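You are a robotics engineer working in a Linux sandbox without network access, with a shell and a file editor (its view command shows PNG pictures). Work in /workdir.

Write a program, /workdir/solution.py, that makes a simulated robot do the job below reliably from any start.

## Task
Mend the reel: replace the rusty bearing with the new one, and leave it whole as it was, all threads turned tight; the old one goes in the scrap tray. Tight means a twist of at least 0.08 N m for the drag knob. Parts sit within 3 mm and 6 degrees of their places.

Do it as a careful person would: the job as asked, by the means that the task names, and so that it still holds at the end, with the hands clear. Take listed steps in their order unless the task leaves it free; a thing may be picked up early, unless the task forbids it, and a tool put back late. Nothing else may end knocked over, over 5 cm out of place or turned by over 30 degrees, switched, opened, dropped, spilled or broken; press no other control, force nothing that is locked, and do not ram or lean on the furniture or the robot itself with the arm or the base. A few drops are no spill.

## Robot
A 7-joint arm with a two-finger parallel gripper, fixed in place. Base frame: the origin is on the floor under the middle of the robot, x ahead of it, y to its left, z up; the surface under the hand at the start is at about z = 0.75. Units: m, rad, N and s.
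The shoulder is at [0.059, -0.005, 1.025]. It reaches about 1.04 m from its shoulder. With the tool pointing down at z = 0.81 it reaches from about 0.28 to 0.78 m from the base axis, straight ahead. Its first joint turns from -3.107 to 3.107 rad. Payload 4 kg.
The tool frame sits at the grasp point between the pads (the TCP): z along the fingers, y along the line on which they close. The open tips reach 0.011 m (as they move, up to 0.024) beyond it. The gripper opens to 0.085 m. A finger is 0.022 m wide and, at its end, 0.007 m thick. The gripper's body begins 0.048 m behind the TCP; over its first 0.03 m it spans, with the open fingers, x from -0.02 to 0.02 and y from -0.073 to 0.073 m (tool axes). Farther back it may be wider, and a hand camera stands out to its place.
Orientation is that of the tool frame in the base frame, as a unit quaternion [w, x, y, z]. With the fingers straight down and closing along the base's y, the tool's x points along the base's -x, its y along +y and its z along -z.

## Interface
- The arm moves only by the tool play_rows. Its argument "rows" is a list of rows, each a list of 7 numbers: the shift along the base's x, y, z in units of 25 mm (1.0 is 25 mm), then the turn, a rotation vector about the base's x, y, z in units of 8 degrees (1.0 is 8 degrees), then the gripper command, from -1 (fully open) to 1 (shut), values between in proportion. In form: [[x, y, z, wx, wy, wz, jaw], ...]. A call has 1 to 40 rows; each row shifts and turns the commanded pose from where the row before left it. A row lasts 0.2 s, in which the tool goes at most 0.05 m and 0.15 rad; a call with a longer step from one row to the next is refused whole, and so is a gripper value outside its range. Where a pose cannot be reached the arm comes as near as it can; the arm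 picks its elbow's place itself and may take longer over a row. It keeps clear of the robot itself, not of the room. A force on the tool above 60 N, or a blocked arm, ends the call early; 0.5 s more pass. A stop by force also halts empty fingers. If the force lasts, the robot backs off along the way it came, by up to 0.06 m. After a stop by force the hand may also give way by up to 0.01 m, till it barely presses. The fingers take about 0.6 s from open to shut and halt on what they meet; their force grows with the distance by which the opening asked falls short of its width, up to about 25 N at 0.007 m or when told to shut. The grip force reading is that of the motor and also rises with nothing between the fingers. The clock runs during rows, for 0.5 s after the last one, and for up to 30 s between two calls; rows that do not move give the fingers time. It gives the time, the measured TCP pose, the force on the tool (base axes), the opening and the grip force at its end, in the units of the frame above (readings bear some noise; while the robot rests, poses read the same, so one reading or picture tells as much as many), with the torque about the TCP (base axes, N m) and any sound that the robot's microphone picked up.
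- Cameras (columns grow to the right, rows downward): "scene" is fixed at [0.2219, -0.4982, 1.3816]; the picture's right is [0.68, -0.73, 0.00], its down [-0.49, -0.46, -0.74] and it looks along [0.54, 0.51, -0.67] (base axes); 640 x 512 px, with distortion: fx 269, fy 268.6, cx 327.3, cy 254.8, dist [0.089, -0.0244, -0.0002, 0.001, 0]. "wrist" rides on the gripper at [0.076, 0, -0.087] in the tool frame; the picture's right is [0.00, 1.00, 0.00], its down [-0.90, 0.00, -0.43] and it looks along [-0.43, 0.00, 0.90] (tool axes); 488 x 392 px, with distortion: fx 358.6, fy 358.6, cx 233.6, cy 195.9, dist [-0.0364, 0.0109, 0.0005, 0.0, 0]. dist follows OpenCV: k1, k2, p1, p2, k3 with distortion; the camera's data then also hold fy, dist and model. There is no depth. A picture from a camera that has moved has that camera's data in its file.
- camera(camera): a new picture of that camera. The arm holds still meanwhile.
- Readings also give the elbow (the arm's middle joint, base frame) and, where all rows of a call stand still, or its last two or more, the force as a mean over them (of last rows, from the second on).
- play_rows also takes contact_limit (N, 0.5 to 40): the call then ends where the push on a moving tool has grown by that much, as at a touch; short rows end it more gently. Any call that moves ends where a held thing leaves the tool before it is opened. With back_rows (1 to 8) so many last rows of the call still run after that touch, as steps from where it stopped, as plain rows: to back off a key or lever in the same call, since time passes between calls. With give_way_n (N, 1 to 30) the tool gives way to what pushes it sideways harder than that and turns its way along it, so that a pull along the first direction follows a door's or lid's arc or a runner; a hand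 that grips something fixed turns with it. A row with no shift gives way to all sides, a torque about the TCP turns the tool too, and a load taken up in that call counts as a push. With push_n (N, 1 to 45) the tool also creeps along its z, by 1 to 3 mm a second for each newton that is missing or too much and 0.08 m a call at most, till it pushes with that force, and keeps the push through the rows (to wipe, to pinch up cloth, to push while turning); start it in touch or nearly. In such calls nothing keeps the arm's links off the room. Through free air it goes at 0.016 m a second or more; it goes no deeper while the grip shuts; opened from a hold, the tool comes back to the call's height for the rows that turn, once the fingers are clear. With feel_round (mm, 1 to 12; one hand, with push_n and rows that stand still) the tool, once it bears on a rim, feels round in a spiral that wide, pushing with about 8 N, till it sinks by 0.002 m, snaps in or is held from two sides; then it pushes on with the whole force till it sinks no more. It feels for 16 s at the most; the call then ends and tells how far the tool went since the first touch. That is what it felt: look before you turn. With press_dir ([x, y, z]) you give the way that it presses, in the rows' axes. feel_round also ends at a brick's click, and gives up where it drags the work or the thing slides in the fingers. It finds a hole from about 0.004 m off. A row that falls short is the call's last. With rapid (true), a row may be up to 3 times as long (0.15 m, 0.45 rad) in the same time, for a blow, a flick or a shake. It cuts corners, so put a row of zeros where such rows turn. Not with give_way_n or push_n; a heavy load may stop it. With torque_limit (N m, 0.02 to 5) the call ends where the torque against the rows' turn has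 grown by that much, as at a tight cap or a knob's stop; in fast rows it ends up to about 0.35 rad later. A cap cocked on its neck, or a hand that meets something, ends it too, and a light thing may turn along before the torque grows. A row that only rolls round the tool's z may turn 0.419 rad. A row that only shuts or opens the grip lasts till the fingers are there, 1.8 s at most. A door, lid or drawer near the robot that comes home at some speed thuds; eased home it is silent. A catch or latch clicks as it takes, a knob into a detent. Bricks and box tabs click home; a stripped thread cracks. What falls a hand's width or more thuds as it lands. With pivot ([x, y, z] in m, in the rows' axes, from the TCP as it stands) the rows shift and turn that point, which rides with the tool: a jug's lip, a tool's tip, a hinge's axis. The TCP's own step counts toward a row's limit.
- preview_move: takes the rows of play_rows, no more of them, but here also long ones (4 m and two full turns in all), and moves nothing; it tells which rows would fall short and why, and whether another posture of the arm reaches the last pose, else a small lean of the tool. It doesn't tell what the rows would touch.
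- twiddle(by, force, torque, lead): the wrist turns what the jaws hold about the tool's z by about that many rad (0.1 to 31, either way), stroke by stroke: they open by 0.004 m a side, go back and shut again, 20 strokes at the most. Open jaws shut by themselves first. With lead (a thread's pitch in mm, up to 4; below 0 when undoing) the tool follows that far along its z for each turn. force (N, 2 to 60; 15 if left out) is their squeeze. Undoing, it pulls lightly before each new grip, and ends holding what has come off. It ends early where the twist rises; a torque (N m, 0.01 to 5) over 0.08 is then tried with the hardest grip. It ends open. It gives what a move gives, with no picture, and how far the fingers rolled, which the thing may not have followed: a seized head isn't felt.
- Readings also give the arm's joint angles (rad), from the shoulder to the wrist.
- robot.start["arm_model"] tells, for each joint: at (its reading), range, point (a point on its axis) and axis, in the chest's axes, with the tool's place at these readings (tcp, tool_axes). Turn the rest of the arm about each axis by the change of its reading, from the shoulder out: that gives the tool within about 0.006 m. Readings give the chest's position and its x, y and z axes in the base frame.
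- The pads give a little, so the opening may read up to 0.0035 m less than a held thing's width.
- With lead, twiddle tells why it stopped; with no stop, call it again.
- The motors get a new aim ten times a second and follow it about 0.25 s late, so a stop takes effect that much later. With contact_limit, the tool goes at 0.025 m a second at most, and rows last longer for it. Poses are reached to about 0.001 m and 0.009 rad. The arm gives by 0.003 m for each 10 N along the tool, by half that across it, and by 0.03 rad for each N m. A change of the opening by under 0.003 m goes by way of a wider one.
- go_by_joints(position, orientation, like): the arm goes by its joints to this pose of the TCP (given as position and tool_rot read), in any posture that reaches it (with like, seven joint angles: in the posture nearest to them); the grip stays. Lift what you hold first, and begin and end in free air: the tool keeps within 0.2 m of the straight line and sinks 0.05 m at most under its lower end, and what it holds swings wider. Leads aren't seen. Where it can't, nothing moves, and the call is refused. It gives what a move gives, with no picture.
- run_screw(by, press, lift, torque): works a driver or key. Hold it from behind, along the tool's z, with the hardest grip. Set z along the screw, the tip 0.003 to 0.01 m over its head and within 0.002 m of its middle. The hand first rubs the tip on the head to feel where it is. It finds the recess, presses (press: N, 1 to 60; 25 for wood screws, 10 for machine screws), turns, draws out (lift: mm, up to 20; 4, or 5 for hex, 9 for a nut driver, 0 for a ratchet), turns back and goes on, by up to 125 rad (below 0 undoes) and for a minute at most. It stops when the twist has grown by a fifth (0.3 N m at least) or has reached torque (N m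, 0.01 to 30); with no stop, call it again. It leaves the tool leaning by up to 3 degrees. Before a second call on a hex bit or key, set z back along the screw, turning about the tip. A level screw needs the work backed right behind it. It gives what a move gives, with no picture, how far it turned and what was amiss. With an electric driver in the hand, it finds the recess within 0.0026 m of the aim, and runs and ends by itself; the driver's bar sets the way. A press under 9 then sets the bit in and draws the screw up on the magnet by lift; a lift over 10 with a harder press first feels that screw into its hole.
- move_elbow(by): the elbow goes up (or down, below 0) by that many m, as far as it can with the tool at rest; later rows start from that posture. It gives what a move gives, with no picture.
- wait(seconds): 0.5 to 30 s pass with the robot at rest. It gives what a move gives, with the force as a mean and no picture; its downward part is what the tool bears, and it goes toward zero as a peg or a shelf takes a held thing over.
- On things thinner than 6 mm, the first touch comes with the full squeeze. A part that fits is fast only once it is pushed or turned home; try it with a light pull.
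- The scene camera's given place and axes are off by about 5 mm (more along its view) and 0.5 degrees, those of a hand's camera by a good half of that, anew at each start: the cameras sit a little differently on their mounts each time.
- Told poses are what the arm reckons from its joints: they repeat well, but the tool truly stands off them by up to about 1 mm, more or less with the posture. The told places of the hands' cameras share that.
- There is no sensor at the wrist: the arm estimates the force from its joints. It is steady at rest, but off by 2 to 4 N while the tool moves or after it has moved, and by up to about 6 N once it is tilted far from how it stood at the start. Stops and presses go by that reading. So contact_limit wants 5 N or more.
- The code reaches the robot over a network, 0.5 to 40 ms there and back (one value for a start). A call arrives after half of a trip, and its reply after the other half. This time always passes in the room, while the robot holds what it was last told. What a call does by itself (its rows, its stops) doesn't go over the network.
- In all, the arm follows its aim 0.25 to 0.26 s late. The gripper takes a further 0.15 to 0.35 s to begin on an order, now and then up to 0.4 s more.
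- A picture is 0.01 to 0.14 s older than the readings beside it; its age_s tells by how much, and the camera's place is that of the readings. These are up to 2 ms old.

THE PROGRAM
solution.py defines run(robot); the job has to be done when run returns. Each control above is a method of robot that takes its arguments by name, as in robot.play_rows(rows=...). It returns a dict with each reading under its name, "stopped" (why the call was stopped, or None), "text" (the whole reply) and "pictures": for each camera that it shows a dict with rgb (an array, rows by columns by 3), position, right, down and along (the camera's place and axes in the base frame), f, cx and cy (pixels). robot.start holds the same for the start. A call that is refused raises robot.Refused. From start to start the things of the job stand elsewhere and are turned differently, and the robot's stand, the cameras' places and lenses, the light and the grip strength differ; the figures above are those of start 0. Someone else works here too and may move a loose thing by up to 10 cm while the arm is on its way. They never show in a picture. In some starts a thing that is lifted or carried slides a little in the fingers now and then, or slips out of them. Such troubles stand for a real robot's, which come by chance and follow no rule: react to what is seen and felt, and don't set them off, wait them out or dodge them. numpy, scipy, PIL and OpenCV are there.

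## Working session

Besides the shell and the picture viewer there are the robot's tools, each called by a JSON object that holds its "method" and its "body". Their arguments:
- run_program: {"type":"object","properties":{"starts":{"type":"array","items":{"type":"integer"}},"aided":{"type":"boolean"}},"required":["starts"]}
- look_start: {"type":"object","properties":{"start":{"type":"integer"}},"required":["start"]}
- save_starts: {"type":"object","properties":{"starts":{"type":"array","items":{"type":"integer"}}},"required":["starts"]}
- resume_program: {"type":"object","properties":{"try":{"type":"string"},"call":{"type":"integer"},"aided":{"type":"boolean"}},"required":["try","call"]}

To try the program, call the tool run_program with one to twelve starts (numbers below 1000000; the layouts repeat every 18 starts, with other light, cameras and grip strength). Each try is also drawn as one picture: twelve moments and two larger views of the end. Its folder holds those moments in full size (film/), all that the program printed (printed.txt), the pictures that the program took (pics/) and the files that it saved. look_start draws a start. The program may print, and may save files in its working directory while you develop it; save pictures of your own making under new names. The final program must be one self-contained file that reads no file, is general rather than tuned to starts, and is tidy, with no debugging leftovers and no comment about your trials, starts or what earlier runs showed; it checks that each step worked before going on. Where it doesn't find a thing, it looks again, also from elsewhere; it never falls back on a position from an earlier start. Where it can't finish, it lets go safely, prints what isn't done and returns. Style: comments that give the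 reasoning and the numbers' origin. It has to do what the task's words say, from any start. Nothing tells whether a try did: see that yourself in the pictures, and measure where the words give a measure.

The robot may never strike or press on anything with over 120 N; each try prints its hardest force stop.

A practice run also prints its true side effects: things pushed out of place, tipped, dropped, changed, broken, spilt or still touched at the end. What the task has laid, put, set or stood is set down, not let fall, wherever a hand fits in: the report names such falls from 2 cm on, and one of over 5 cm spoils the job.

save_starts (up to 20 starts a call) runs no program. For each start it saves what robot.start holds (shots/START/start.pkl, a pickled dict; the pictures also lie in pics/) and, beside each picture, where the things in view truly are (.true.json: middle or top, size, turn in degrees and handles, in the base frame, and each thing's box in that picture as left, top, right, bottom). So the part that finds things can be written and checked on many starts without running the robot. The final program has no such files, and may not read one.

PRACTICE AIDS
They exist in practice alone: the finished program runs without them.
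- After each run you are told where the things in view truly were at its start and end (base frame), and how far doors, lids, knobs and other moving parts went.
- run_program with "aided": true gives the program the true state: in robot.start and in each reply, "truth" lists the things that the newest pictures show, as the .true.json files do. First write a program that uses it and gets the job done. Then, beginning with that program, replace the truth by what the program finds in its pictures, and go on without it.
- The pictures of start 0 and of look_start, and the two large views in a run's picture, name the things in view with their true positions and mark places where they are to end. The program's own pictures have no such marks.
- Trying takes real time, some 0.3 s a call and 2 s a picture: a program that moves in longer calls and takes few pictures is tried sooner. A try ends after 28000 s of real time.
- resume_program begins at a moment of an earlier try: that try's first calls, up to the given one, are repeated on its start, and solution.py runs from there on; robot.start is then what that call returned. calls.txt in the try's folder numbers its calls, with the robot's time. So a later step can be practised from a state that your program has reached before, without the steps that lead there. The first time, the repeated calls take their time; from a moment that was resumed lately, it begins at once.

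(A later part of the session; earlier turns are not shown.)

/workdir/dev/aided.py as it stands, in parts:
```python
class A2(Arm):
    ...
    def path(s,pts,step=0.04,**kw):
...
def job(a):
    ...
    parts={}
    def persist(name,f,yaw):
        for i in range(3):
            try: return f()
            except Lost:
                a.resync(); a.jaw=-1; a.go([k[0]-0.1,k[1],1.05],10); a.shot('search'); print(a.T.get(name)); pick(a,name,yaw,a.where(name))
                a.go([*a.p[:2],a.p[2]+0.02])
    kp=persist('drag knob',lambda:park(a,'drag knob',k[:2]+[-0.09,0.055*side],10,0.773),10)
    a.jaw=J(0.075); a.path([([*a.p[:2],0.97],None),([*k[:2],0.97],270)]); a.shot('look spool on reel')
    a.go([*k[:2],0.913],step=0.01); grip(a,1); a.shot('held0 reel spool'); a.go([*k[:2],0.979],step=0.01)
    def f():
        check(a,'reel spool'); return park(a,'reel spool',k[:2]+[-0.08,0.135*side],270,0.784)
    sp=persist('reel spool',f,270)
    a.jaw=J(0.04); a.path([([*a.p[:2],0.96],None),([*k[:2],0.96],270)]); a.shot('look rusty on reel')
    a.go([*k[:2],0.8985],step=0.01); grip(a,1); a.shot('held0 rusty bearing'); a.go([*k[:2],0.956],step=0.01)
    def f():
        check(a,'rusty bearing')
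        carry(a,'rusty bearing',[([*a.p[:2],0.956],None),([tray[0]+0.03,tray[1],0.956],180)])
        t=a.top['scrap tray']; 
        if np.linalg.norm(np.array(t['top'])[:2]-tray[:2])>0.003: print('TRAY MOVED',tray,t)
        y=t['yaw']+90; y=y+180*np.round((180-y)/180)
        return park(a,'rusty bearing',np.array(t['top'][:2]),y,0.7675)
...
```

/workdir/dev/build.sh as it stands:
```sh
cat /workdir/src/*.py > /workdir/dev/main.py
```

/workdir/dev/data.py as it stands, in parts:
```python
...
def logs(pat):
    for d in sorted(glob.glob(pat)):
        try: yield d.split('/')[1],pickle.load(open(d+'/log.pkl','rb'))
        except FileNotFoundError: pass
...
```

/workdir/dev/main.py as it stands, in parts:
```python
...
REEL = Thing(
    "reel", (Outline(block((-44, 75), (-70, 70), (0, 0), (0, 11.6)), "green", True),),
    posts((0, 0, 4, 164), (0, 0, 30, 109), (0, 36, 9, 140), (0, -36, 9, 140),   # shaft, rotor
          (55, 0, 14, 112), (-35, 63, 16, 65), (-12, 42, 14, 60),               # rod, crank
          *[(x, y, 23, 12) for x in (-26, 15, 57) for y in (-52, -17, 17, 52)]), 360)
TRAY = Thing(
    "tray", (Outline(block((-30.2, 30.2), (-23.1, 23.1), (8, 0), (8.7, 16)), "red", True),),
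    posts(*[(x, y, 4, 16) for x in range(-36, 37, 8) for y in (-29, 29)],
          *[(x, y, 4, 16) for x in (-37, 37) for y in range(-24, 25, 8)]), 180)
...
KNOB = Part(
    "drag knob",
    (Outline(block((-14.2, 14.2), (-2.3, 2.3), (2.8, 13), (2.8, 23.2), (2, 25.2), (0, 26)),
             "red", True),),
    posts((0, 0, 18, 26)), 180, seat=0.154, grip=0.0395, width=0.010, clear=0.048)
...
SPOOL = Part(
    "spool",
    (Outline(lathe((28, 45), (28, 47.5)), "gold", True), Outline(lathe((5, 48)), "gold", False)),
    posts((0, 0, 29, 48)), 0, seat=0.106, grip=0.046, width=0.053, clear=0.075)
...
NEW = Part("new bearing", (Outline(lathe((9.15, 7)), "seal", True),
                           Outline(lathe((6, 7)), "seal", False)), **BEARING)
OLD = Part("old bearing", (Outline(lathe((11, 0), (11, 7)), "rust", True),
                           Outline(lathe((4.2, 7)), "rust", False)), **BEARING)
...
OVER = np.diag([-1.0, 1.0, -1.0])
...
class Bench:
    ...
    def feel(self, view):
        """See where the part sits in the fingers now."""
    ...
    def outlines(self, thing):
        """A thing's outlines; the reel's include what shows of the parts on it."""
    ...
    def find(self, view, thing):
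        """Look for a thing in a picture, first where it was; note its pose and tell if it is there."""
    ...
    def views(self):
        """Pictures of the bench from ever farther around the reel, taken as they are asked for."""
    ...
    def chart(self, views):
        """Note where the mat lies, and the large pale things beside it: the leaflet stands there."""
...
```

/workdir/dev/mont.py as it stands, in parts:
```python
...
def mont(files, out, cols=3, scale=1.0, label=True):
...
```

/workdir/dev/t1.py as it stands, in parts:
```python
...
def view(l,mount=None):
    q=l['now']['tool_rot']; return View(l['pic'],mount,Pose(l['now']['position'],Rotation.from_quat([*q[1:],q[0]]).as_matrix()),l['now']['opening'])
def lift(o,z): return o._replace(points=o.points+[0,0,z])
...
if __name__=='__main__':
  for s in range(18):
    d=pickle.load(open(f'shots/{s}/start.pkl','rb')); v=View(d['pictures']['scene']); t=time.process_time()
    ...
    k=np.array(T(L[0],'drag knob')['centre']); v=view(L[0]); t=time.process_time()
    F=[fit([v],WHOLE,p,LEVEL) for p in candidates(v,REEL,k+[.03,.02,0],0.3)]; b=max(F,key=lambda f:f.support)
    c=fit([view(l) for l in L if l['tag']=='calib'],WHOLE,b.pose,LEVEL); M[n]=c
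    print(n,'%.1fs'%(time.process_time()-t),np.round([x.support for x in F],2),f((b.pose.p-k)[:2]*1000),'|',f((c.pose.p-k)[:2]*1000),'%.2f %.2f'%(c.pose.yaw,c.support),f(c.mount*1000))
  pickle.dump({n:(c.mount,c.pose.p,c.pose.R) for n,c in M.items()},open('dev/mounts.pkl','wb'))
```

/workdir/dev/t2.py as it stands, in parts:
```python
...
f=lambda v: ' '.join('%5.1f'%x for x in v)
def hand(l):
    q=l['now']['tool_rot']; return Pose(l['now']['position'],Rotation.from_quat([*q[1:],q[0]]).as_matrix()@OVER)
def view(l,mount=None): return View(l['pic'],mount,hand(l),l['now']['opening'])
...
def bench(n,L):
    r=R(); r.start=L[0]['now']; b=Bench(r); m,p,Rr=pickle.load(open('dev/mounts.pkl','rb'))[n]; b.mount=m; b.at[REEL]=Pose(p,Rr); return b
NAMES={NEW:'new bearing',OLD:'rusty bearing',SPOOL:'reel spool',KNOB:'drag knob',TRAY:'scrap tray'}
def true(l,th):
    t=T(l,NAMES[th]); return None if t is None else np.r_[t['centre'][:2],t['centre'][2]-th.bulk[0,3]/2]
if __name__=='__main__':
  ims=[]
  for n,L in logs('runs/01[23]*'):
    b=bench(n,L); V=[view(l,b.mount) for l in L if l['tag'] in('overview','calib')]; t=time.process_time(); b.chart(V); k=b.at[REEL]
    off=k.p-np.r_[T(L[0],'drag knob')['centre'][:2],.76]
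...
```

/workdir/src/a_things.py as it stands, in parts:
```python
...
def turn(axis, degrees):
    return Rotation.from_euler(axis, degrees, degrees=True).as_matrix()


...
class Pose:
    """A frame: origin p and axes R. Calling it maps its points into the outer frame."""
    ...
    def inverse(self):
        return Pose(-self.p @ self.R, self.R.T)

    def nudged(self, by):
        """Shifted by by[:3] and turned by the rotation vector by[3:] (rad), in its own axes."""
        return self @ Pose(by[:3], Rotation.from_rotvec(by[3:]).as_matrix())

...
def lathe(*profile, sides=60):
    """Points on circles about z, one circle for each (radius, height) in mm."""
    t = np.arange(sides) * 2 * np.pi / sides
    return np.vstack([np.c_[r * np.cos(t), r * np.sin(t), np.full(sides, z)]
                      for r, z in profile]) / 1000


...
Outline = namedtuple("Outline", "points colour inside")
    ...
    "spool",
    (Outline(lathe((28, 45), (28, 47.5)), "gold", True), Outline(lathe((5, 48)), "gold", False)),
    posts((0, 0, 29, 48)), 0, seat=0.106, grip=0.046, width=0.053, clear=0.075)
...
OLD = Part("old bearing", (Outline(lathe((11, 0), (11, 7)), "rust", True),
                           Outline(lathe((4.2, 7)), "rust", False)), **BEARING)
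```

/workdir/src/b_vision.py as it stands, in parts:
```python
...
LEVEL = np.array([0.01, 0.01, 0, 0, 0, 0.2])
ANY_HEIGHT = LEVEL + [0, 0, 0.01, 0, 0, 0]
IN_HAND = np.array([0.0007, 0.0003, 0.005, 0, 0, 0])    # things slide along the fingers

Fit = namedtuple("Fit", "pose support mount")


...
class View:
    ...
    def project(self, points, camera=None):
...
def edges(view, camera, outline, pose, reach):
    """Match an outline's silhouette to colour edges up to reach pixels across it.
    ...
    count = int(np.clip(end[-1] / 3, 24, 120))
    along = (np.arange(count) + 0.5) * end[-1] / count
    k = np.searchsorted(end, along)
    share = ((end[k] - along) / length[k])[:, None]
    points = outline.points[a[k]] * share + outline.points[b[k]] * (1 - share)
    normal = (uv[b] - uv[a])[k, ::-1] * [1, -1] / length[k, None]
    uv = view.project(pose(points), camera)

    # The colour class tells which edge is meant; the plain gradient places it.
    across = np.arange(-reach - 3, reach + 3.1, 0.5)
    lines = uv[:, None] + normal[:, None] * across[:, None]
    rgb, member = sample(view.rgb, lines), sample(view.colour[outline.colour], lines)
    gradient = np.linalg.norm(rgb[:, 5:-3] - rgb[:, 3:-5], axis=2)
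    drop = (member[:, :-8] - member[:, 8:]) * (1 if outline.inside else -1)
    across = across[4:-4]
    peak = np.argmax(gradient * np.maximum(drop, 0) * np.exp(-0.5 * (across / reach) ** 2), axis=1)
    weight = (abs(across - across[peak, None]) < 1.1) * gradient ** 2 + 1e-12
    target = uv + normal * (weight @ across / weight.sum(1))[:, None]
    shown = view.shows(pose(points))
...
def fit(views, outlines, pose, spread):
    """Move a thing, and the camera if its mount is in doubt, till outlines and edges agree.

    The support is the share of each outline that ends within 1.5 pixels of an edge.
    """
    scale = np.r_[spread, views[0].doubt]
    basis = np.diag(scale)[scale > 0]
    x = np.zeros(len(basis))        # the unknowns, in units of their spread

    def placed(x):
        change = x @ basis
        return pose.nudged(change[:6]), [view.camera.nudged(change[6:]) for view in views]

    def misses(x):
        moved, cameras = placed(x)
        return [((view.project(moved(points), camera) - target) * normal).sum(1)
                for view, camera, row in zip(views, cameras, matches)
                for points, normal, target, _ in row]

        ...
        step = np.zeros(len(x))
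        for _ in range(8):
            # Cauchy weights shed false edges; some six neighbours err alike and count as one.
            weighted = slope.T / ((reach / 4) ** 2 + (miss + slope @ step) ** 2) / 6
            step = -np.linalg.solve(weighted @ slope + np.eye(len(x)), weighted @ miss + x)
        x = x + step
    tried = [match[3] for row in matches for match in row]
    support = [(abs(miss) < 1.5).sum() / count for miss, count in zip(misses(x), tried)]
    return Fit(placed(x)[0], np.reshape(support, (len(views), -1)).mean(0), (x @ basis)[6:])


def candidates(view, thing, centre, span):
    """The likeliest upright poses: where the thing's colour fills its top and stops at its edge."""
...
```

View /workdir/dev/m1.png

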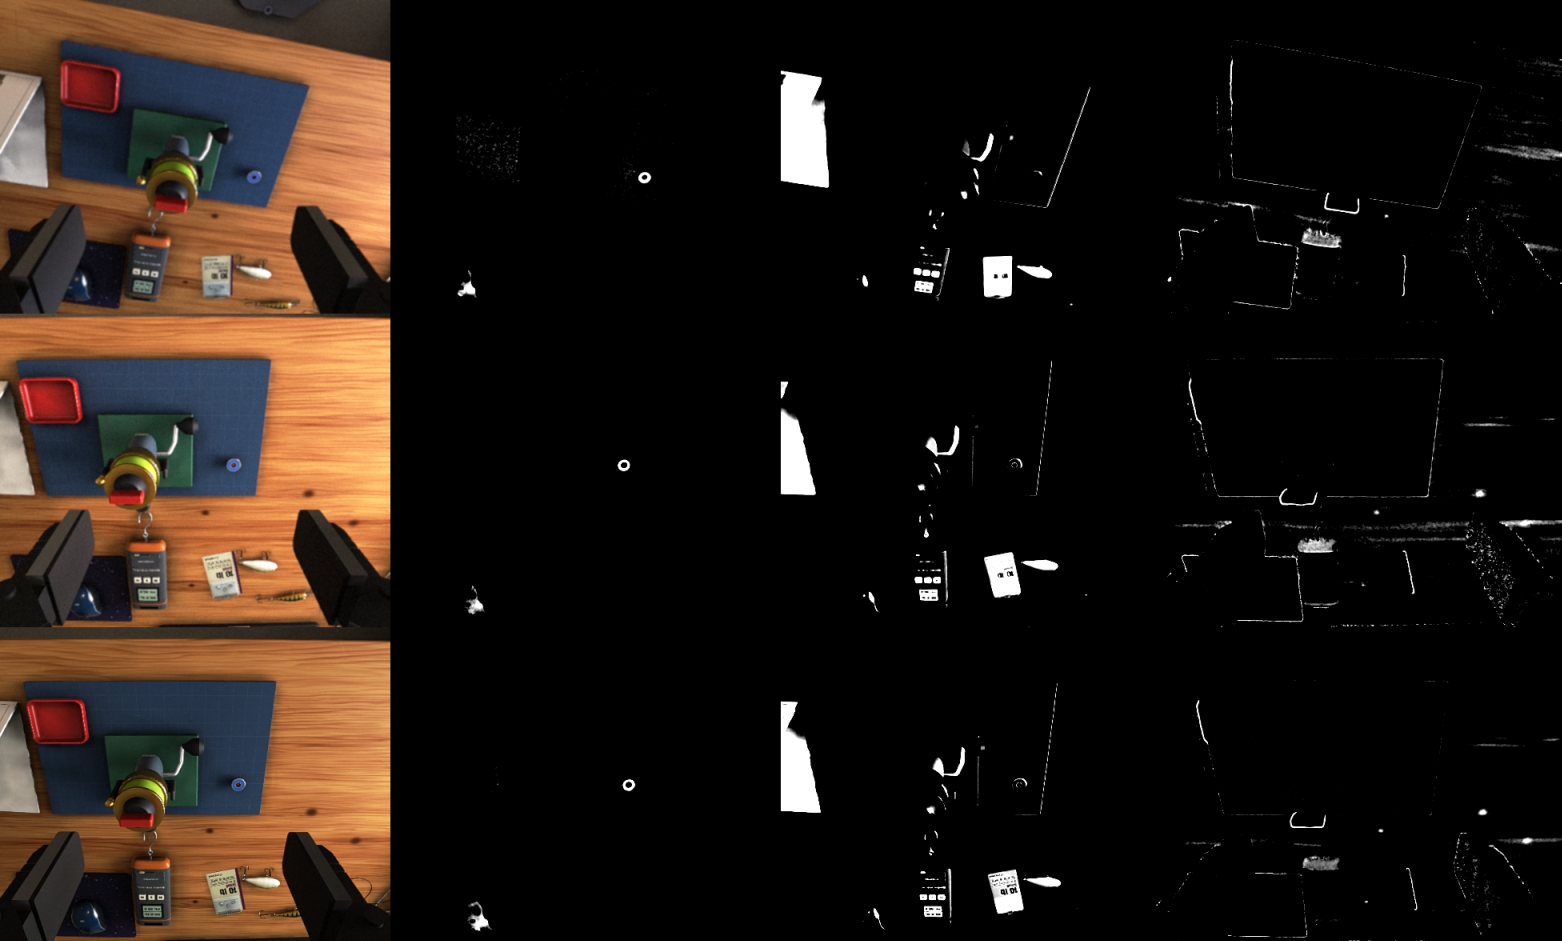

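```bash
cd /workdir; python3 - <<'EOF'
s=open('src/b_vision.py').read()
s=s.replace("""    # The colour class tells which edge is meant; the plain gradient places it.
""","""    # The colour class tells which edge is meant; the plain gradient places it.
    reach = min(reach, max(2, end[-1] // 18))       # stay off a small outline's far side
""")
open('src/b_vision.py','w').write(s)
EOF
sh dev/build.sh; cat > dev/t3.py <<'EOF'
import sys,time; sys.path.insert(0,'dev')
from t2 import *
for n,L in logs('runs/01[23]*'):
    b=bench(n,L); k=b.at[REEL]; v=view(L[0],b.mount); out=n
    for s in candidates(v,NEW,k.p,.45):
        r=fit([v],NEW.outlines,s,ANY_HEIGHT); d=np.linalg.norm(r.pose.p-true(L[0],NEW))
        if r.support.mean()>.25 or d<.02: out+=' | %.0f %s'%(d*1000,np.round(r.support,2))
    print(out)
for n,L in logs('runs/012*'):
    b=bench(n,L); b.chart([view(l,b.mount) for l in L if l['tag'] in('overview','calib')]); k=b.at[REEL]; off=k.p-np.r_[T(L[0],'drag knob')['centre'][:2],.76]
    b.find(view(L[0],b.mount),TRAY); b.on_shaft={}
    print(n)
    for i,l in enumerate(L):
        tag=l['tag']; th=[t for t in NAMES if NAMES[t] in tag]
        if tag=='scene': continue
        v=view(l,b.mount); out=''
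        if th and true(l,th[0]) is not None:
            th=th[0]; tr=true(l,th)+off
            if tag.startswith(('held','over')):
                b.held=th; b.in_hand=Pose([0,0,-th.grip]); b.feel(v); r=fit([v],th.outlines,v.hand@b.in_hand,IN_HAND)
                out=f"hand {f(b.in_hand.p*1000)} true {f(v.hand.inverse()(tr)*1000)} {np.round(r.support,2)}"
            else:
                b.at.pop(th,None); ok=b.find(v,th)
                if ok: r=fit([v],th.outlines,b.at[th],ANY_HEIGHT); out=f"err {f((b.at[th].p-tr)*1000)} free z {(r.pose.p[2]-tr[2])*1000:.1f} {np.round(r.support,2)} yaw {b.at[th].yaw:.0f} {T(l,NAMES[th])['yaw']}"
                else: out='not found'
        if np.linalg.norm(v.hand.p[:2]-k.p[:2])<.01 and tag!='calib':
            b.on_shaft={SPOOL:0} if 'spool on' in tag or 'knob' in tag else {OLD:0} if 'rusty on' in tag else {NEW:0} if 'new on' in tag else {}
            r=fit([v],b.outlines(REEL),k,LEVEL); out+=f"  REEL {f((r.pose.p-k.p)[:2]*1000)} {np.round(r.support,2)}"; b.on_shaft={}
        if out: print(f'  {i:2d} {tag[:18]:18s}',out)
EOF
python3 dev/t3.py
```

```text
012_start1 | 428 [0.54 0.  ] | 9 [0.62 0.46] | 399 [0.53 0.05] | 431 [0.54 0.  ]
012_start2 | 11 [0.62 0.5 ] | 460 [0.57 0.  ] | 436 [0.54 0.  ] | 451 [0.62 0.  ] | 11 [0.62 0.5 ]
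012_start5 | 9 [0.71 0.46] | 404 [0.43 0.27] | 9 [0.62 0.46]
013_start0 | 8 [0.62 0.42] | 457 [0.58 0.  ] | 454 [0.54 0.  ]
013_start11 | 8 [0.58 0.46] | 398 [0.54 0.  ] | 456 [0.62 0.  ]
013_start12 | 8 [0.62 0.46] | 431 [0.54 0.  ]
013_start3 | 9 [0.58 0.46] | 455 [0.54 0.  ] | 455 [0.5  0.04] | 440 [0.62 0.  ]
013_start4 | 7 [0.58 0.42] | 431 [0.54 0.  ] | 452 [0.58 0.  ] | 9 [0.5  0.46]
013_start6 | 9 [0.67 0.5 ] | 10 [0.54 0.5 ]
013_start7 | 8 [0.62 0.5 ] | 398 [0.17 0.38]
013_start9 | 9 [0.54 0.46] | 457 [0.54 0.  ] | 12 [0.62 0.46]
012_start1
   6 held0 drag knob    hand  -0.2  -0.3 -39.9 true  -0.4  -0.5 -38.8 [0.71]  REEL   0.2   0.1 [0.39 0.66]
   7 over drag knob     hand  -0.5   0.1 -39.5 true  -1.4   0.7 -38.9 [0.68]
   8 parked drag knob   err  -0.7   0.3   0.0 free z 3.6 [1.] yaw 10 10.0
   9 look spool on reel   REEL   0.0  -0.3 [0.46 0.79]
  10 held0 reel spool   hand  -0.8  -0.5 -46.7 true  -0.8  -1.1 -46.8 [0.94 0.24]  REEL  -0.4   0.4 [0.44]
  11 over reel spool    hand  -1.0  -0.7 -46.1 true  -1.4  -0.6 -46.2 [0.95 0.  ]
  12 parked reel spool  err  -0.2   0.1   0.0 free z 0.1 [0.82 0.  ] yaw 2 -90.0
  13 look rusty on reel   REEL  -0.1   0.5 [0.72 0.87]
  14 held0 rusty bearin hand   0.1  -0.3 -21.7 true   0.2  -1.1 -22.1 [0.72 0.5 ]  REEL  -0.6  -1.7 [0.57]
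  15 over rusty bearing hand   1.0  -0.1 -21.9 true   0.7  -0.6 -21.5 [0.89 0.79]
  16 over rusty bearing hand   0.9  -0.2 -22.1 true   0.8   0.1 -21.5 [0.89 0.96]
  17 parked rusty beari err   0.3   0.6   0.5 free z -3.3 [0.84 0.83] yaw 2 -180.0
  18 look new bearing   err  -0.1   0.1   0.5 free z 0.5 [0.94 1.  ] yaw 0 -90.0
  19 at new bearing     err   0.2  -0.0   0.5 free z 0.6 [0.88 1.  ] yaw 2 -90.0
  20 held0 new bearing  hand  -0.4  -0.6 -22.3 true  -0.8  -1.0 -22.2 [0.87 1.  ]
  21 over new bearing   hand  -0.2  -0.7 -22.5 true  -1.1  -0.9 -21.5 [0.98 1.  ]  REEL  -0.9   0.0 [0.63]
  22 held seat new bear hand  -0.2  -0.7 -23.0 true  -1.0  -0.8 -22.3 [0.73 0.78]  REEL  -0.6  -1.5 [0.61]
  23 look new on reel     REEL  -0.4   0.2 [0.76 0.83]
  24 look reel spool    err  -0.1  -0.0   0.0 free z 0.6 [0.89 0.  ] yaw -3 -90.0
  25 at reel spool      err  -0.1  -0.0   0.0 free z 0.6 [0.94 0.  ] yaw 4 -90.0
  26 held0 reel spool   hand  -1.4  -0.4 -45.9 true  -0.9  -0.6 -46.7 [0.97 0.  ]
  27 over reel spool    hand  -1.0  -0.4 -46.2 true  -1.2  -1.1 -46.5 [0.98 0.  ]  REEL  -0.0   0.4 [0.5]
  28 held seat reel spo hand  -0.9  -0.7 -46.3 true  -1.2  -0.7 -46.6 [0.96 0.28]  REEL  -0.4  -1.9 [0.45]
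  29 look spool on reel   REEL   0.0  -0.6 [0.5  0.81]
  30 look drag knob     err  -0.8   0.2   0.0 free z 3.3 [1.] yaw 11 10.0
  31 at drag knob       err  -0.6   0.1   0.0 free z 1.6 [1.] yaw 11 10.0
  32 held0 drag knob    hand  -0.5   0.3 -40.0 true  -1.2   0.5 -38.5 [0.82]
  35 look drag knob     err  -0.8   0.5   0.0 free z 3.9 [1.] yaw 12 12.0
  36 at drag knob       err  -0.2   0.3   0.0 free z 1.5 [1.] yaw 13 12.0
  37 held0 drag knob    hand  -0.6   0.2 -40.3 true  -1.6   0.1 -39.8 [0.82]
  38 over drag knob     hand  -0.8  -0.2 -45.1 true  -1.8  -0.9 -44.5 [0.86]  REEL  -0.0  -0.1 [0.57 0.61]
  39 held seat drag kno hand  -0.6  -0.3 -44.7 true  -1.3  -0.7 -44.1 [0.84]  REEL  -0.2  -0.1 [0.58 0.71]
  40 over drag knob     hand  -0.6  -0.3 -45.0 true  -1.2  -1.2 -44.0 [0.84]  REEL  -0.0  -0.0 [0.6  0.63]
  41 held seat drag kno hand  -0.7  -0.3 -44.8 true  -1.1  -0.7 -44.4 [0.84]  REEL  -0.1  -0.0 [0.57 0.68]
  42 over drag knob     hand  -0.6  -0.3 -44.4 true  -1.4  -0.8 -44.0 [0.88]  REEL   0.1   0.2 [0.59 0.61]
  43 held seat drag kno hand  -0.7  -0.3 -44.9 true  -0.8  -0.6 -44.5 [0.84]  REEL  -0.2   0.3 [0.56 0.61]
  44 over drag knob     hand  -0.6  -0.3 -43.2 true  -1.0  -0.5 -43.3 [0.84]  REEL   0.1  -1.1 [0.59 0.62]
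  45 held seat drag kno hand  -0.7  -0.3 -45.1 true  -1.2  -0.5 -44.4 [0.88]  REEL  -0.2   0.2 [0.6  0.63]
  46 over drag knob     hand  -0.8  -0.1 -44.0 true  -1.4  -0.8 -43.0 [0.85]  REEL   0.3   0.2 [0.61 0.63]
  47 end                  REEL  -0.3   0.8 [0.6]
012_start2
   6 held0 drag knob    hand  -0.4   0.2 -39.8 true  -0.6   0.5 -39.1 [0.77]  REEL   0.7  -0.3 [0.56 0.61]
   7 over drag knob     hand  -0.7   0.4 -38.1 true  -0.2   0.4 -39.0 [0.85]
   8 parked drag knob   err  -0.6   0.6   0.0 free z 3.8 [1.] yaw 10 10.0
   9 look spool on reel   REEL   0.6  -0.4 [0.56 0.77]
  10 held0 reel spool   hand  -0.5  -0.1 -46.6 true  -0.6   0.7 -47.0 [0.98 0.29]  REEL  -0.2  -0.4 [0.53]
  11 over reel spool    hand  -0.8   0.0 -46.4 true  -0.1   0.2 -46.7 [0.95 0.  ]
  12 parked reel spool  err   0.6   0.3   0.0 free z 0.4 [0.8 0. ] yaw -3 -90.0
  13 look rusty on reel   REEL  -0.3  -0.6 [0.77 0.85]
  14 held0 rusty bearin hand   0.2   0.1 -23.5 true  -0.9   0.3 -21.7 [0.72 0.62]  REEL  -0.5  -0.6 [0.65]
  15 over rusty bearing hand   1.1  -0.2 -24.2 true   0.1  -0.3 -22.7 [0.83 0.96]
  16 over rusty bearing hand   0.7  -0.4 -23.3 true   0.2  -0.6 -22.5 [0.85 0.88]
  17 parked rusty beari err  -3.8  -0.3  -6.7 free z -13.8 [0.73 1.  ] yaw -0 180.0
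  18 look new bearing   err   0.3  -0.1   0.5 free z 0.5 [1. 1.] yaw -1 -90.0
  19 at new bearing     err  -0.1   0.1   0.5 free z 0.2 [0.9 1. ] yaw -1 -90.0
  20 held0 new bearing  hand  -0.4  -0.1 -23.1 true  -1.0   0.3 -21.9 [0.98 1.  ]
  21 over new bearing   hand  -0.3   0.0 -23.1 true  -0.7  -0.3 -22.6 [1. 1.]  REEL  -0.3  -0.6 [0.75]
  22 held seat new bear hand  -0.4  -0.3 -23.2 true  -1.2   0.0 -21.8 [0.78 0.76]  REEL  -0.4  -0.5 [0.61]
  23 look new on reel     REEL  -0.1  -0.3 [0.77 0.81]
  24 look reel spool    err   0.4   0.0   0.0 free z 0.5 [0.8 0. ] yaw -3 -90.0
  25 at reel spool      err   0.1   0.4   0.0 free z 0.4 [0.95 0.  ] yaw -3 -90.0
  26 held0 reel spool   hand  -1.1  -0.2 -46.4 true  -0.2  -0.6 -47.0 [0.99 0.  ]
  27 over reel spool    hand  -1.3   0.0 -46.7 true  -1.0  -0.5 -46.7 [0.95 0.  ]  REEL  -0.1  -0.1 [0.58]
  28 held seat reel spo hand  -1.5  -0.1 -46.6 true  -0.8   0.1 -47.0 [0.99 0.23]  REEL  -0.4  -0.3 [0.51]
  29 look spool on reel   REEL  -0.3   0.0 [0.56 0.78]
  30 look drag knob     err  -0.3   0.5   0.0 free z 3.6 [1.] yaw 10 10.0
  31 at drag knob       err  -0.7   0.4   0.0 free z 1.7 [1.] yaw 10 10.0
  32 held0 drag knob    hand  -0.6   0.7 -38.1 true   0.3   1.1 -38.9 [0.8]
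  33 over drag knob     hand  -0.4   0.1 -39.6 true  -0.6   0.5 -38.4 [0.64]  REEL  -0.1   0.6 [0.61 0.59]
  34 held seat drag kno hand  -0.5   0.1 -39.5 true  -1.3   0.1 -38.9 [0.79]  REEL  -0.3   0.1 [0.61 0.56]
  35 end                  REEL  -1.4   0.3 [0.59]
012_start5
   6 held0 drag knob    hand   0.1   0.1 -39.5 true   0.2  -0.0 -39.2 [0.77]  REEL   0.3   0.4 [0.56 0.57]
   7 over drag knob     hand  -1.0  -0.1 -42.2 true  -1.0   0.1 -42.7 [0.86]
   8 parked drag knob   err  -0.5   0.6   0.0 free z 2.8 [0.95] yaw 11 10.0
   9 look spool on reel   REEL   0.1   0.1 [0.56 0.74]
  10 held0 reel spool   hand  -0.3   0.1 -47.0 true   0.5  -0.6 -47.4 [0.97 0.13]  REEL  -0.2   0.1 [0.5]
  11 over reel spool    hand  -0.3  -0.1 -51.9 true   0.7  -0.1 -53.5 [0.95 0.  ]
  12 parked reel spool  err  -0.5   0.2   0.0 free z -0.6 [0.79 0.25] yaw 1 -90.0
  13 look rusty on reel   REEL   0.2  -0.2 [0.78 0.87]
  14 held0 rusty bearin hand   0.4   0.0 -22.4 true   0.4  -0.5 -21.9 [0.72 0.54]  REEL  -0.3   0.2 [0.61]
  15 over rusty bearing hand   0.6  -0.1 -23.6 true   0.9  -0.1 -22.6 [0.92 0.62]
  16 over rusty bearing hand   0.7   0.4 -23.4 true   0.7   0.1 -22.5 [0.92 0.88]
  17 parked rusty beari err   0.8   1.2   0.5 free z -3.0 [0.8  0.71] yaw -1 -146.0
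```

```bash
cd /workdir; cat > dev/t4.py <<'EOF'
import sys,time; sys.path.insert(0,'dev')
from t2 import *
def draw(v,outlines,pose,half,s):
    c=v.project(pose(outlines[0].points)).mean(0); M=np.array([[s,0,-(c[0]-half)*s],[0,s,-(c[1]-half)*s]])
    im=cv2.warpAffine((v.rgb[:,:,::-1]**.7*255).astype(np.uint8),M,(2*half*s,2*half*s),flags=cv2.INTER_CUBIC)
    P=lambda u:tuple(np.round(M[:,:2]@u+M[:,2]).astype(int).tolist())
    for o in outlines:
        for u in v.project(pose(o.points)): cv2.circle(im,P(u),1,(255,0,255),-1)
        for u in edges(v,v.camera,o,pose,3)[2]: cv2.circle(im,P(u),2,(255,255,0),-1)
    return im
if __name__=='__main__':
  n,L=next(logs('runs/012_start2')); b=bench(n,L); b.on_shaft={}; ims=[]
  for i,th,half,s in((0,NEW,20,12),(25,SPOOL,40,6),(30,KNOB,48,5),(17,OLD,40,6)):
    v=view(L[i],b.mount); r=fit([v],th.outlines,Pose(true(L[i],th),turn('z',10)),LEVEL); print(r.support); ims.append(draw(v,th.outlines[::-1] if th is SPOOL else th.outlines,r.pose,half,s))
  mont(ims,'dev/m1.png',4,1)
EOF
python3 dev/t4.py
```

```text
[0.66666667 0.45833333]
[0.95 0.  ]
[1.]
[0.82978723 0.875     ]
```

View /workdir/dev/m1.png

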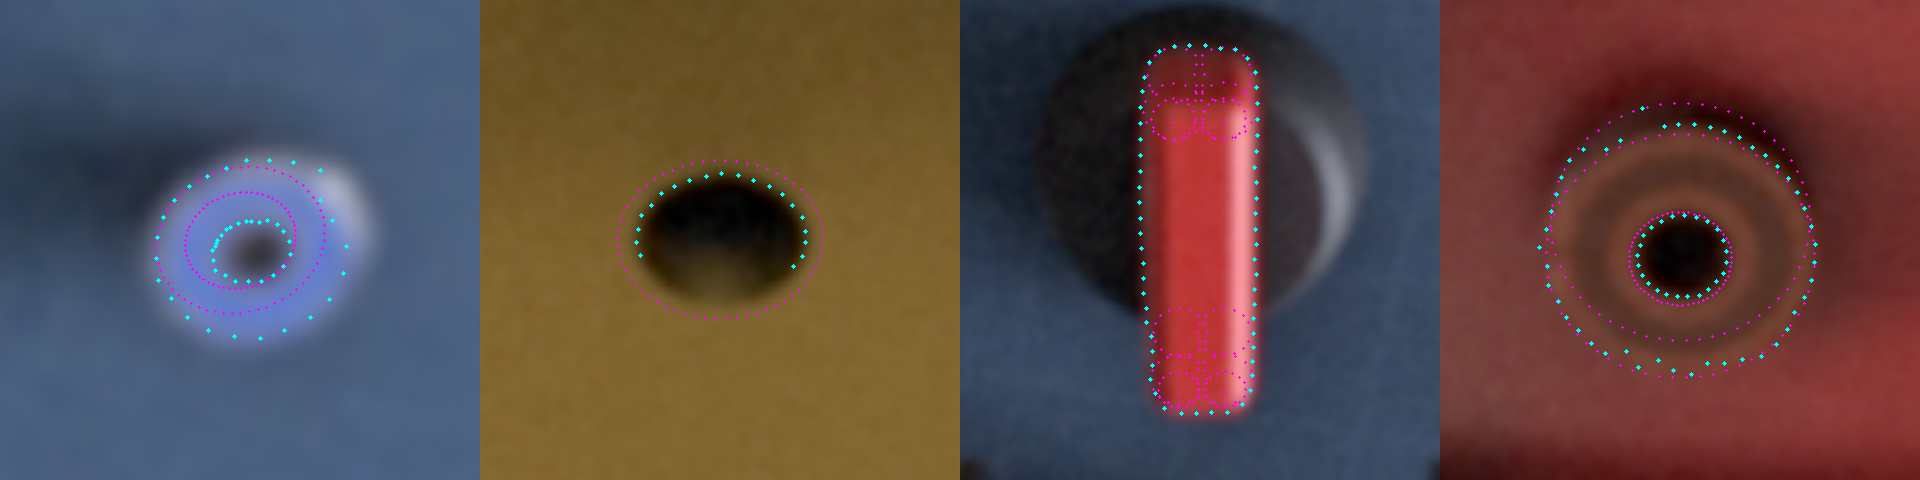

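```bash
cd /workdir; python3 - <<'EOF'
s=open('src/b_vision.py').read()
s=s.replace("""    scale = np.r_[spread, views[0].doubt]
""","""    # Blur and glare push an edge in or out all round, so each outline may swell a little too.
    scale = np.r_[spread, views[0].doubt, np.full(len(outlines), SWELL)]
""")
s=s.replace("view.camera.nudged(change[6:]) for view","view.camera.nudged(change[6:12]) for view")
s=s.replace("""        return [((view.project(moved(points), camera) - target) * normal).sum(1)
                for view, camera, row in zip(views, cameras, matches)
                for points, normal, target, _ in row]""","""        return [((view.project(moved(points), camera) - target) * normal).sum(1) + swell
                for view, camera, row in zip(views, cameras, matches)
                for (points, normal, target, _), swell in zip(row, (x @ basis)[12:])]""")
s=s.replace("(x @ basis)[6:])","(x @ basis)[6:12])")
s=s.replace("""
Fit = namedtuple""","""SWELL = 0.6             # pixels

Fit = namedtuple""")
open('src/b_vision.py','w').write(s)
s=open('src/a_things.py').read()
s=s.replace("Outline(lathe((5, 48)), \"gold\", False)","Outline(lathe((4.15, 48)), \"gold\", False)").replace("lathe((4.2, 7))","lathe((3.9, 7))")
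open('src/a_things.py','w').write(s)
s=open('dev/t1.py').read()
s=s.replace("Pose(l['now']['position'],Rotation.from_quat([*q[1:],q[0]]).as_matrix())","Pose(l['now']['position'],Rotation.from_quat([*q[1:],q[0]]).as_matrix()@OVER)").replace("for s in range(18)","for s in range(0)").replace("key=lambda f:f.support)","key=lambda f:f.support.sum())").replace("np.round([x.support for x in F],2)","np.round(b.support,2)").replace("'%.2f %.2f'%(c.pose.yaw,c.support)","'%.2f'%c.pose.yaw,np.round(c.support,2)")
open('dev/t1.py','w').write(s)
EOF
sh dev/build.sh; python3 dev/t1.py; python3 dev/t3.py | grep -vE " (3[5-9]|4[1-7]) (over|held|look|at|end)|held0|held seat" | cut -c1-135
```

```text
012_start1 0.7s [0.72 0.62 0.55]  -4.4  -0.7 |  -1.0   0.3 0.28 [0.63 0.77 0.72]   0.9   3.4  -4.3  -0.5  -1.8  -1.2
012_start2 0.8s [0.63 0.65 0.65]   1.4   0.2 |   0.2   0.7 0.04 [0.63 0.76 0.74]  -0.3   0.8   3.9   1.7  -0.2  -0.1
012_start5 0.5s [0.75 0.7  0.72]  -5.7  -3.2 |  -0.2  -0.7 -0.01 [0.66 0.79 0.76]   0.1   5.0  -1.4  -0.7   0.9   0.6
013_start0 0.7s [0.72 0.62 0.63]   1.7  -3.7 |  -0.4   0.2 0.16 [0.62 0.77 0.73]   2.1  -0.5  -4.6   4.0   2.6   1.0
013_start11 0.7s [0.64 0.66 0.73]  -0.1   0.1 |   0.6  -0.1 0.16 [0.65 0.77 0.76]  -1.0   0.4   2.8  -1.8  -4.1  -1.6
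013_start12 0.4s [0.66 0.68 0.68]   3.3  -1.1 |  -0.4  -0.5 0.60 [0.64 0.77 0.75]  -0.0  -1.2   0.5   6.3  -0.6  -0.4
013_start3 0.4s [0.69 0.71 0.73]   1.0   1.9 |   0.7   1.0 0.59 [0.64 0.75 0.75]  -1.2   0.0  -6.7   2.4  -1.4   0.2
013_start4 0.5s [0.7  0.56 0.52]   0.3   3.2 |  -0.6   0.3 0.52 [0.63 0.76 0.73]  -3.8  -0.2  -4.8   0.7   4.1   3.4
013_start6 0.5s [0.72 0.65 0.57]  -4.5   0.5 |   0.2  -0.7 -0.18 [0.64 0.68 0.75]  -2.5   3.0   2.2  -0.9  -0.7   0.6
013_start7 0.4s [0.72 0.73 0.59]  -1.0  -2.6 |  -0.0   0.3 -0.02 [0.62 0.8  0.73]   1.3  -0.1  -0.4  -1.3   2.9   0.9
013_start9 0.4s [0.72 0.67 0.65]   0.8  -3.2 |  -0.1   0.3 0.09 [0.65 0.8  0.76]   1.6   0.3  -6.8   3.8   2.6   0.9
012_start1 | 428 [0.58 0.  ] | 9 [1. 1.] | 399 [0.56 0.37] | 431 [0.58 0.  ]
012_start2 | 10 [1. 1.] | 459 [0.57 0.  ] | 436 [0.54 0.  ] | 451 [0.62 0.  ] | 11 [1. 1.]
012_start5 | 9 [0.96 1.  ] | 438 [0.58 0.  ] | 405 [0.38 0.5 ] | 9 [1. 1.]
013_start0 | 9 [1. 1.] | 459 [0.54 0.33] | 455 [0.58 0.  ]
013_start11 | 8 [1. 1.] | 399 [0.58 0.  ] | 456 [0.67 0.  ]
013_start12 | 7 [1. 1.] | 458 [0.46 0.29] | 432 [0.54 0.  ]
013_start3 | 9 [0.96 1.  ] | 455 [0.54 0.17] | 456 [0.46 0.42] | 440 [0.67 0.  ]
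013_start4 | 8 [0.96 1.  ] | 4 [1. 1.]
013_start6 | 9 [0.92 1.  ] | 12 [0.96 1.  ]
013_start7 | 8 [1. 1.] | 456 [0.58 0.29] | 398 [0.17 0.38]
013_start9 | 8 [1. 1.] | 456 [0.58 0.  ] | 10 [1. 1.]
012_start1
   7 over drag knob     hand  -0.7   0.2 -40.0 true  -1.4   0.7 -38.9 [0.84]
   8 parked drag knob   err  -0.4   0.3   0.0 free z 2.1 [1.] yaw 11 10.0
   9 look spool on reel   REEL   0.0  -0.2 [0.47 0.82]
  11 over reel spool    hand  -0.6  -0.7 -46.6 true  -1.4  -0.6 -46.2 [0.95 0.71]
  12 parked reel spool  err  -0.2   0.2   0.0 free z -0.2 [0.82 0.92] yaw -2 -90.0
  13 look rusty on reel   REEL  -0.1   0.5 [0.72 0.85]
  15 over rusty bearing hand   0.3  -0.2 -20.8 true   0.7  -0.6 -21.5 [0.88 0.79]
  16 over rusty bearing hand   0.4  -0.2 -21.2 true   0.8   0.1 -21.5 [0.85 0.96]
  17 parked rusty beari err   0.4   0.6   0.5 free z -2.8 [0.84 1.  ] yaw -3 -180.0
  18 look new bearing   err  -0.1   0.0   0.5 free z 0.5 [0.89 1.  ] yaw -0 -90.0
  19 at new bearing     err   0.2  -0.1   0.5 free z 0.5 [0.86 1.  ] yaw 2 -90.0
  21 over new bearing   hand  -0.1  -0.8 -22.5 true  -1.1  -0.9 -21.5 [0.98 1.  ]  REEL  -0.9   0.0 [0.64]
  23 look new on reel     REEL  -0.5   0.1 [0.76 0.83]
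  24 look reel spool    err  -0.1   0.1   0.0 free z 0.2 [0.88 0.96] yaw 1 -90.0
  25 at reel spool      err  -0.1  -0.1   0.0 free z 0.3 [0.94 0.67] yaw 1 -90.0
  27 over reel spool    hand  -0.6  -0.5 -46.7 true  -1.2  -1.1 -46.5 [0.94 0.79]  REEL  -0.0   0.3 [0.5]
  29 look spool on reel   REEL   0.0  -0.6 [0.52 0.8 ]
  30 look drag knob     err  -0.5   0.2   0.0 free z 1.1 [1.] yaw 10 10.0
  31 at drag knob       err  -0.5   0.1   0.0 free z 2.1 [1.] yaw 10 10.0
  40 over drag knob     hand  -0.4  -0.3 -45.4 true  -1.2  -1.2 -44.0 [0.85]  REEL  -0.0  -0.1 [0.58 0.63]
012_start2
   7 over drag knob     hand  -0.5   0.5 -38.3 true  -0.2   0.4 -39.0 [0.88]
   8 parked drag knob   err  -0.3   0.6   0.0 free z 2.8 [1.] yaw 10 10.0
   9 look spool on reel   REEL   0.6  -0.5 [0.56 0.78]
  11 over reel spool    hand  -0.4   0.1 -46.6 true  -0.1   0.2 -46.7 [0.97 0.58]
  12 parked reel spool  err   0.6   0.4   0.0 free z 0.2 [0.81 0.79] yaw -2 -90.0
  13 look rusty on reel   REEL  -0.2  -0.6 [0.77 0.85]
  15 over rusty bearing hand   0.3  -0.3 -22.8 true   0.1  -0.3 -22.7 [0.95 0.96]
  16 over rusty bearing hand   0.2  -0.5 -22.3 true   0.2  -0.6 -22.5 [0.81 0.92]
  17 parked rusty beari err  -0.2  -0.5   0.5 free z -2.3 [0.83 1.  ] yaw -1 180.0
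  18 look new bearing   err   0.3  -0.1   0.5 free z 0.4 [0.95 1.  ] yaw -1 -90.0
  19 at new bearing     err  -0.1  -0.1   0.5 free z 0.3 [0.92 1.  ] yaw -1 -90.0
  21 over new bearing   hand  -0.2   0.0 -22.9 true  -0.7  -0.3 -22.6 [1. 1.]  REEL  -0.1  -0.6 [0.75]
  23 look new on reel     REEL  -0.1  -0.2 [0.77 0.84]
  24 look reel spool    err   0.4   0.1   0.0 free z 0.2 [0.81 1.  ] yaw -3 -90.0
  25 at reel spool      err   0.1   0.2   0.0 free z 0.2 [0.97 0.58] yaw -1 -90.0
  27 over reel spool    hand  -0.9  -0.0 -47.0 true  -1.0  -0.6 -46.7 [0.97 0.73]  REEL  -0.0  -0.1 [0.57]
  29 look spool on reel   REEL  -0.3   0.0 [0.56 0.78]
  30 look drag knob     err  -0.0   0.4   0.0 free z 2.4 [1.] yaw 10 10.0
  31 at drag knob       err  -0.5   0.4   0.0 free z 2.4 [1.] yaw 10 10.0
  33 over drag knob     hand  -0.3   0.1 -39.5 true  -0.6   0.5 -38.4 [0.77]  REEL  -0.0   0.5 [0.62 0.59]
012_start5
   7 over drag knob     hand  -0.6  -0.1 -42.8 true  -1.0   0.1 -42.7 [0.84]
   8 parked drag knob   err  -0.4   0.7   0.0 free z 1.4 [0.98] yaw 10 10.0
   9 look spool on reel   REEL   0.1   0.2 [0.56 0.74]
  11 over reel spool    hand  -0.2  -0.1 -52.0 true   0.7  -0.1 -53.5 [0.95 0.67]
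  12 parked reel spool  err  -0.5   0.2   0.0 free z -0.5 [0.8  0.83] yaw 0 -90.0
  13 look rusty on reel   REEL   0.1  -0.2 [0.78 0.87]
  15 over rusty bearing hand   0.1  -0.1 -22.8 true   0.9  -0.1 -22.6 [0.95 0.67]
  16 over rusty bearing hand   0.1   0.4 -22.4 true   0.7   0.1 -22.5 [0.95 0.88]
  17 parked rusty beari err   0.8   1.3   0.5 free z 0.0 [0.93 0.75] yaw -1 -146.0
```

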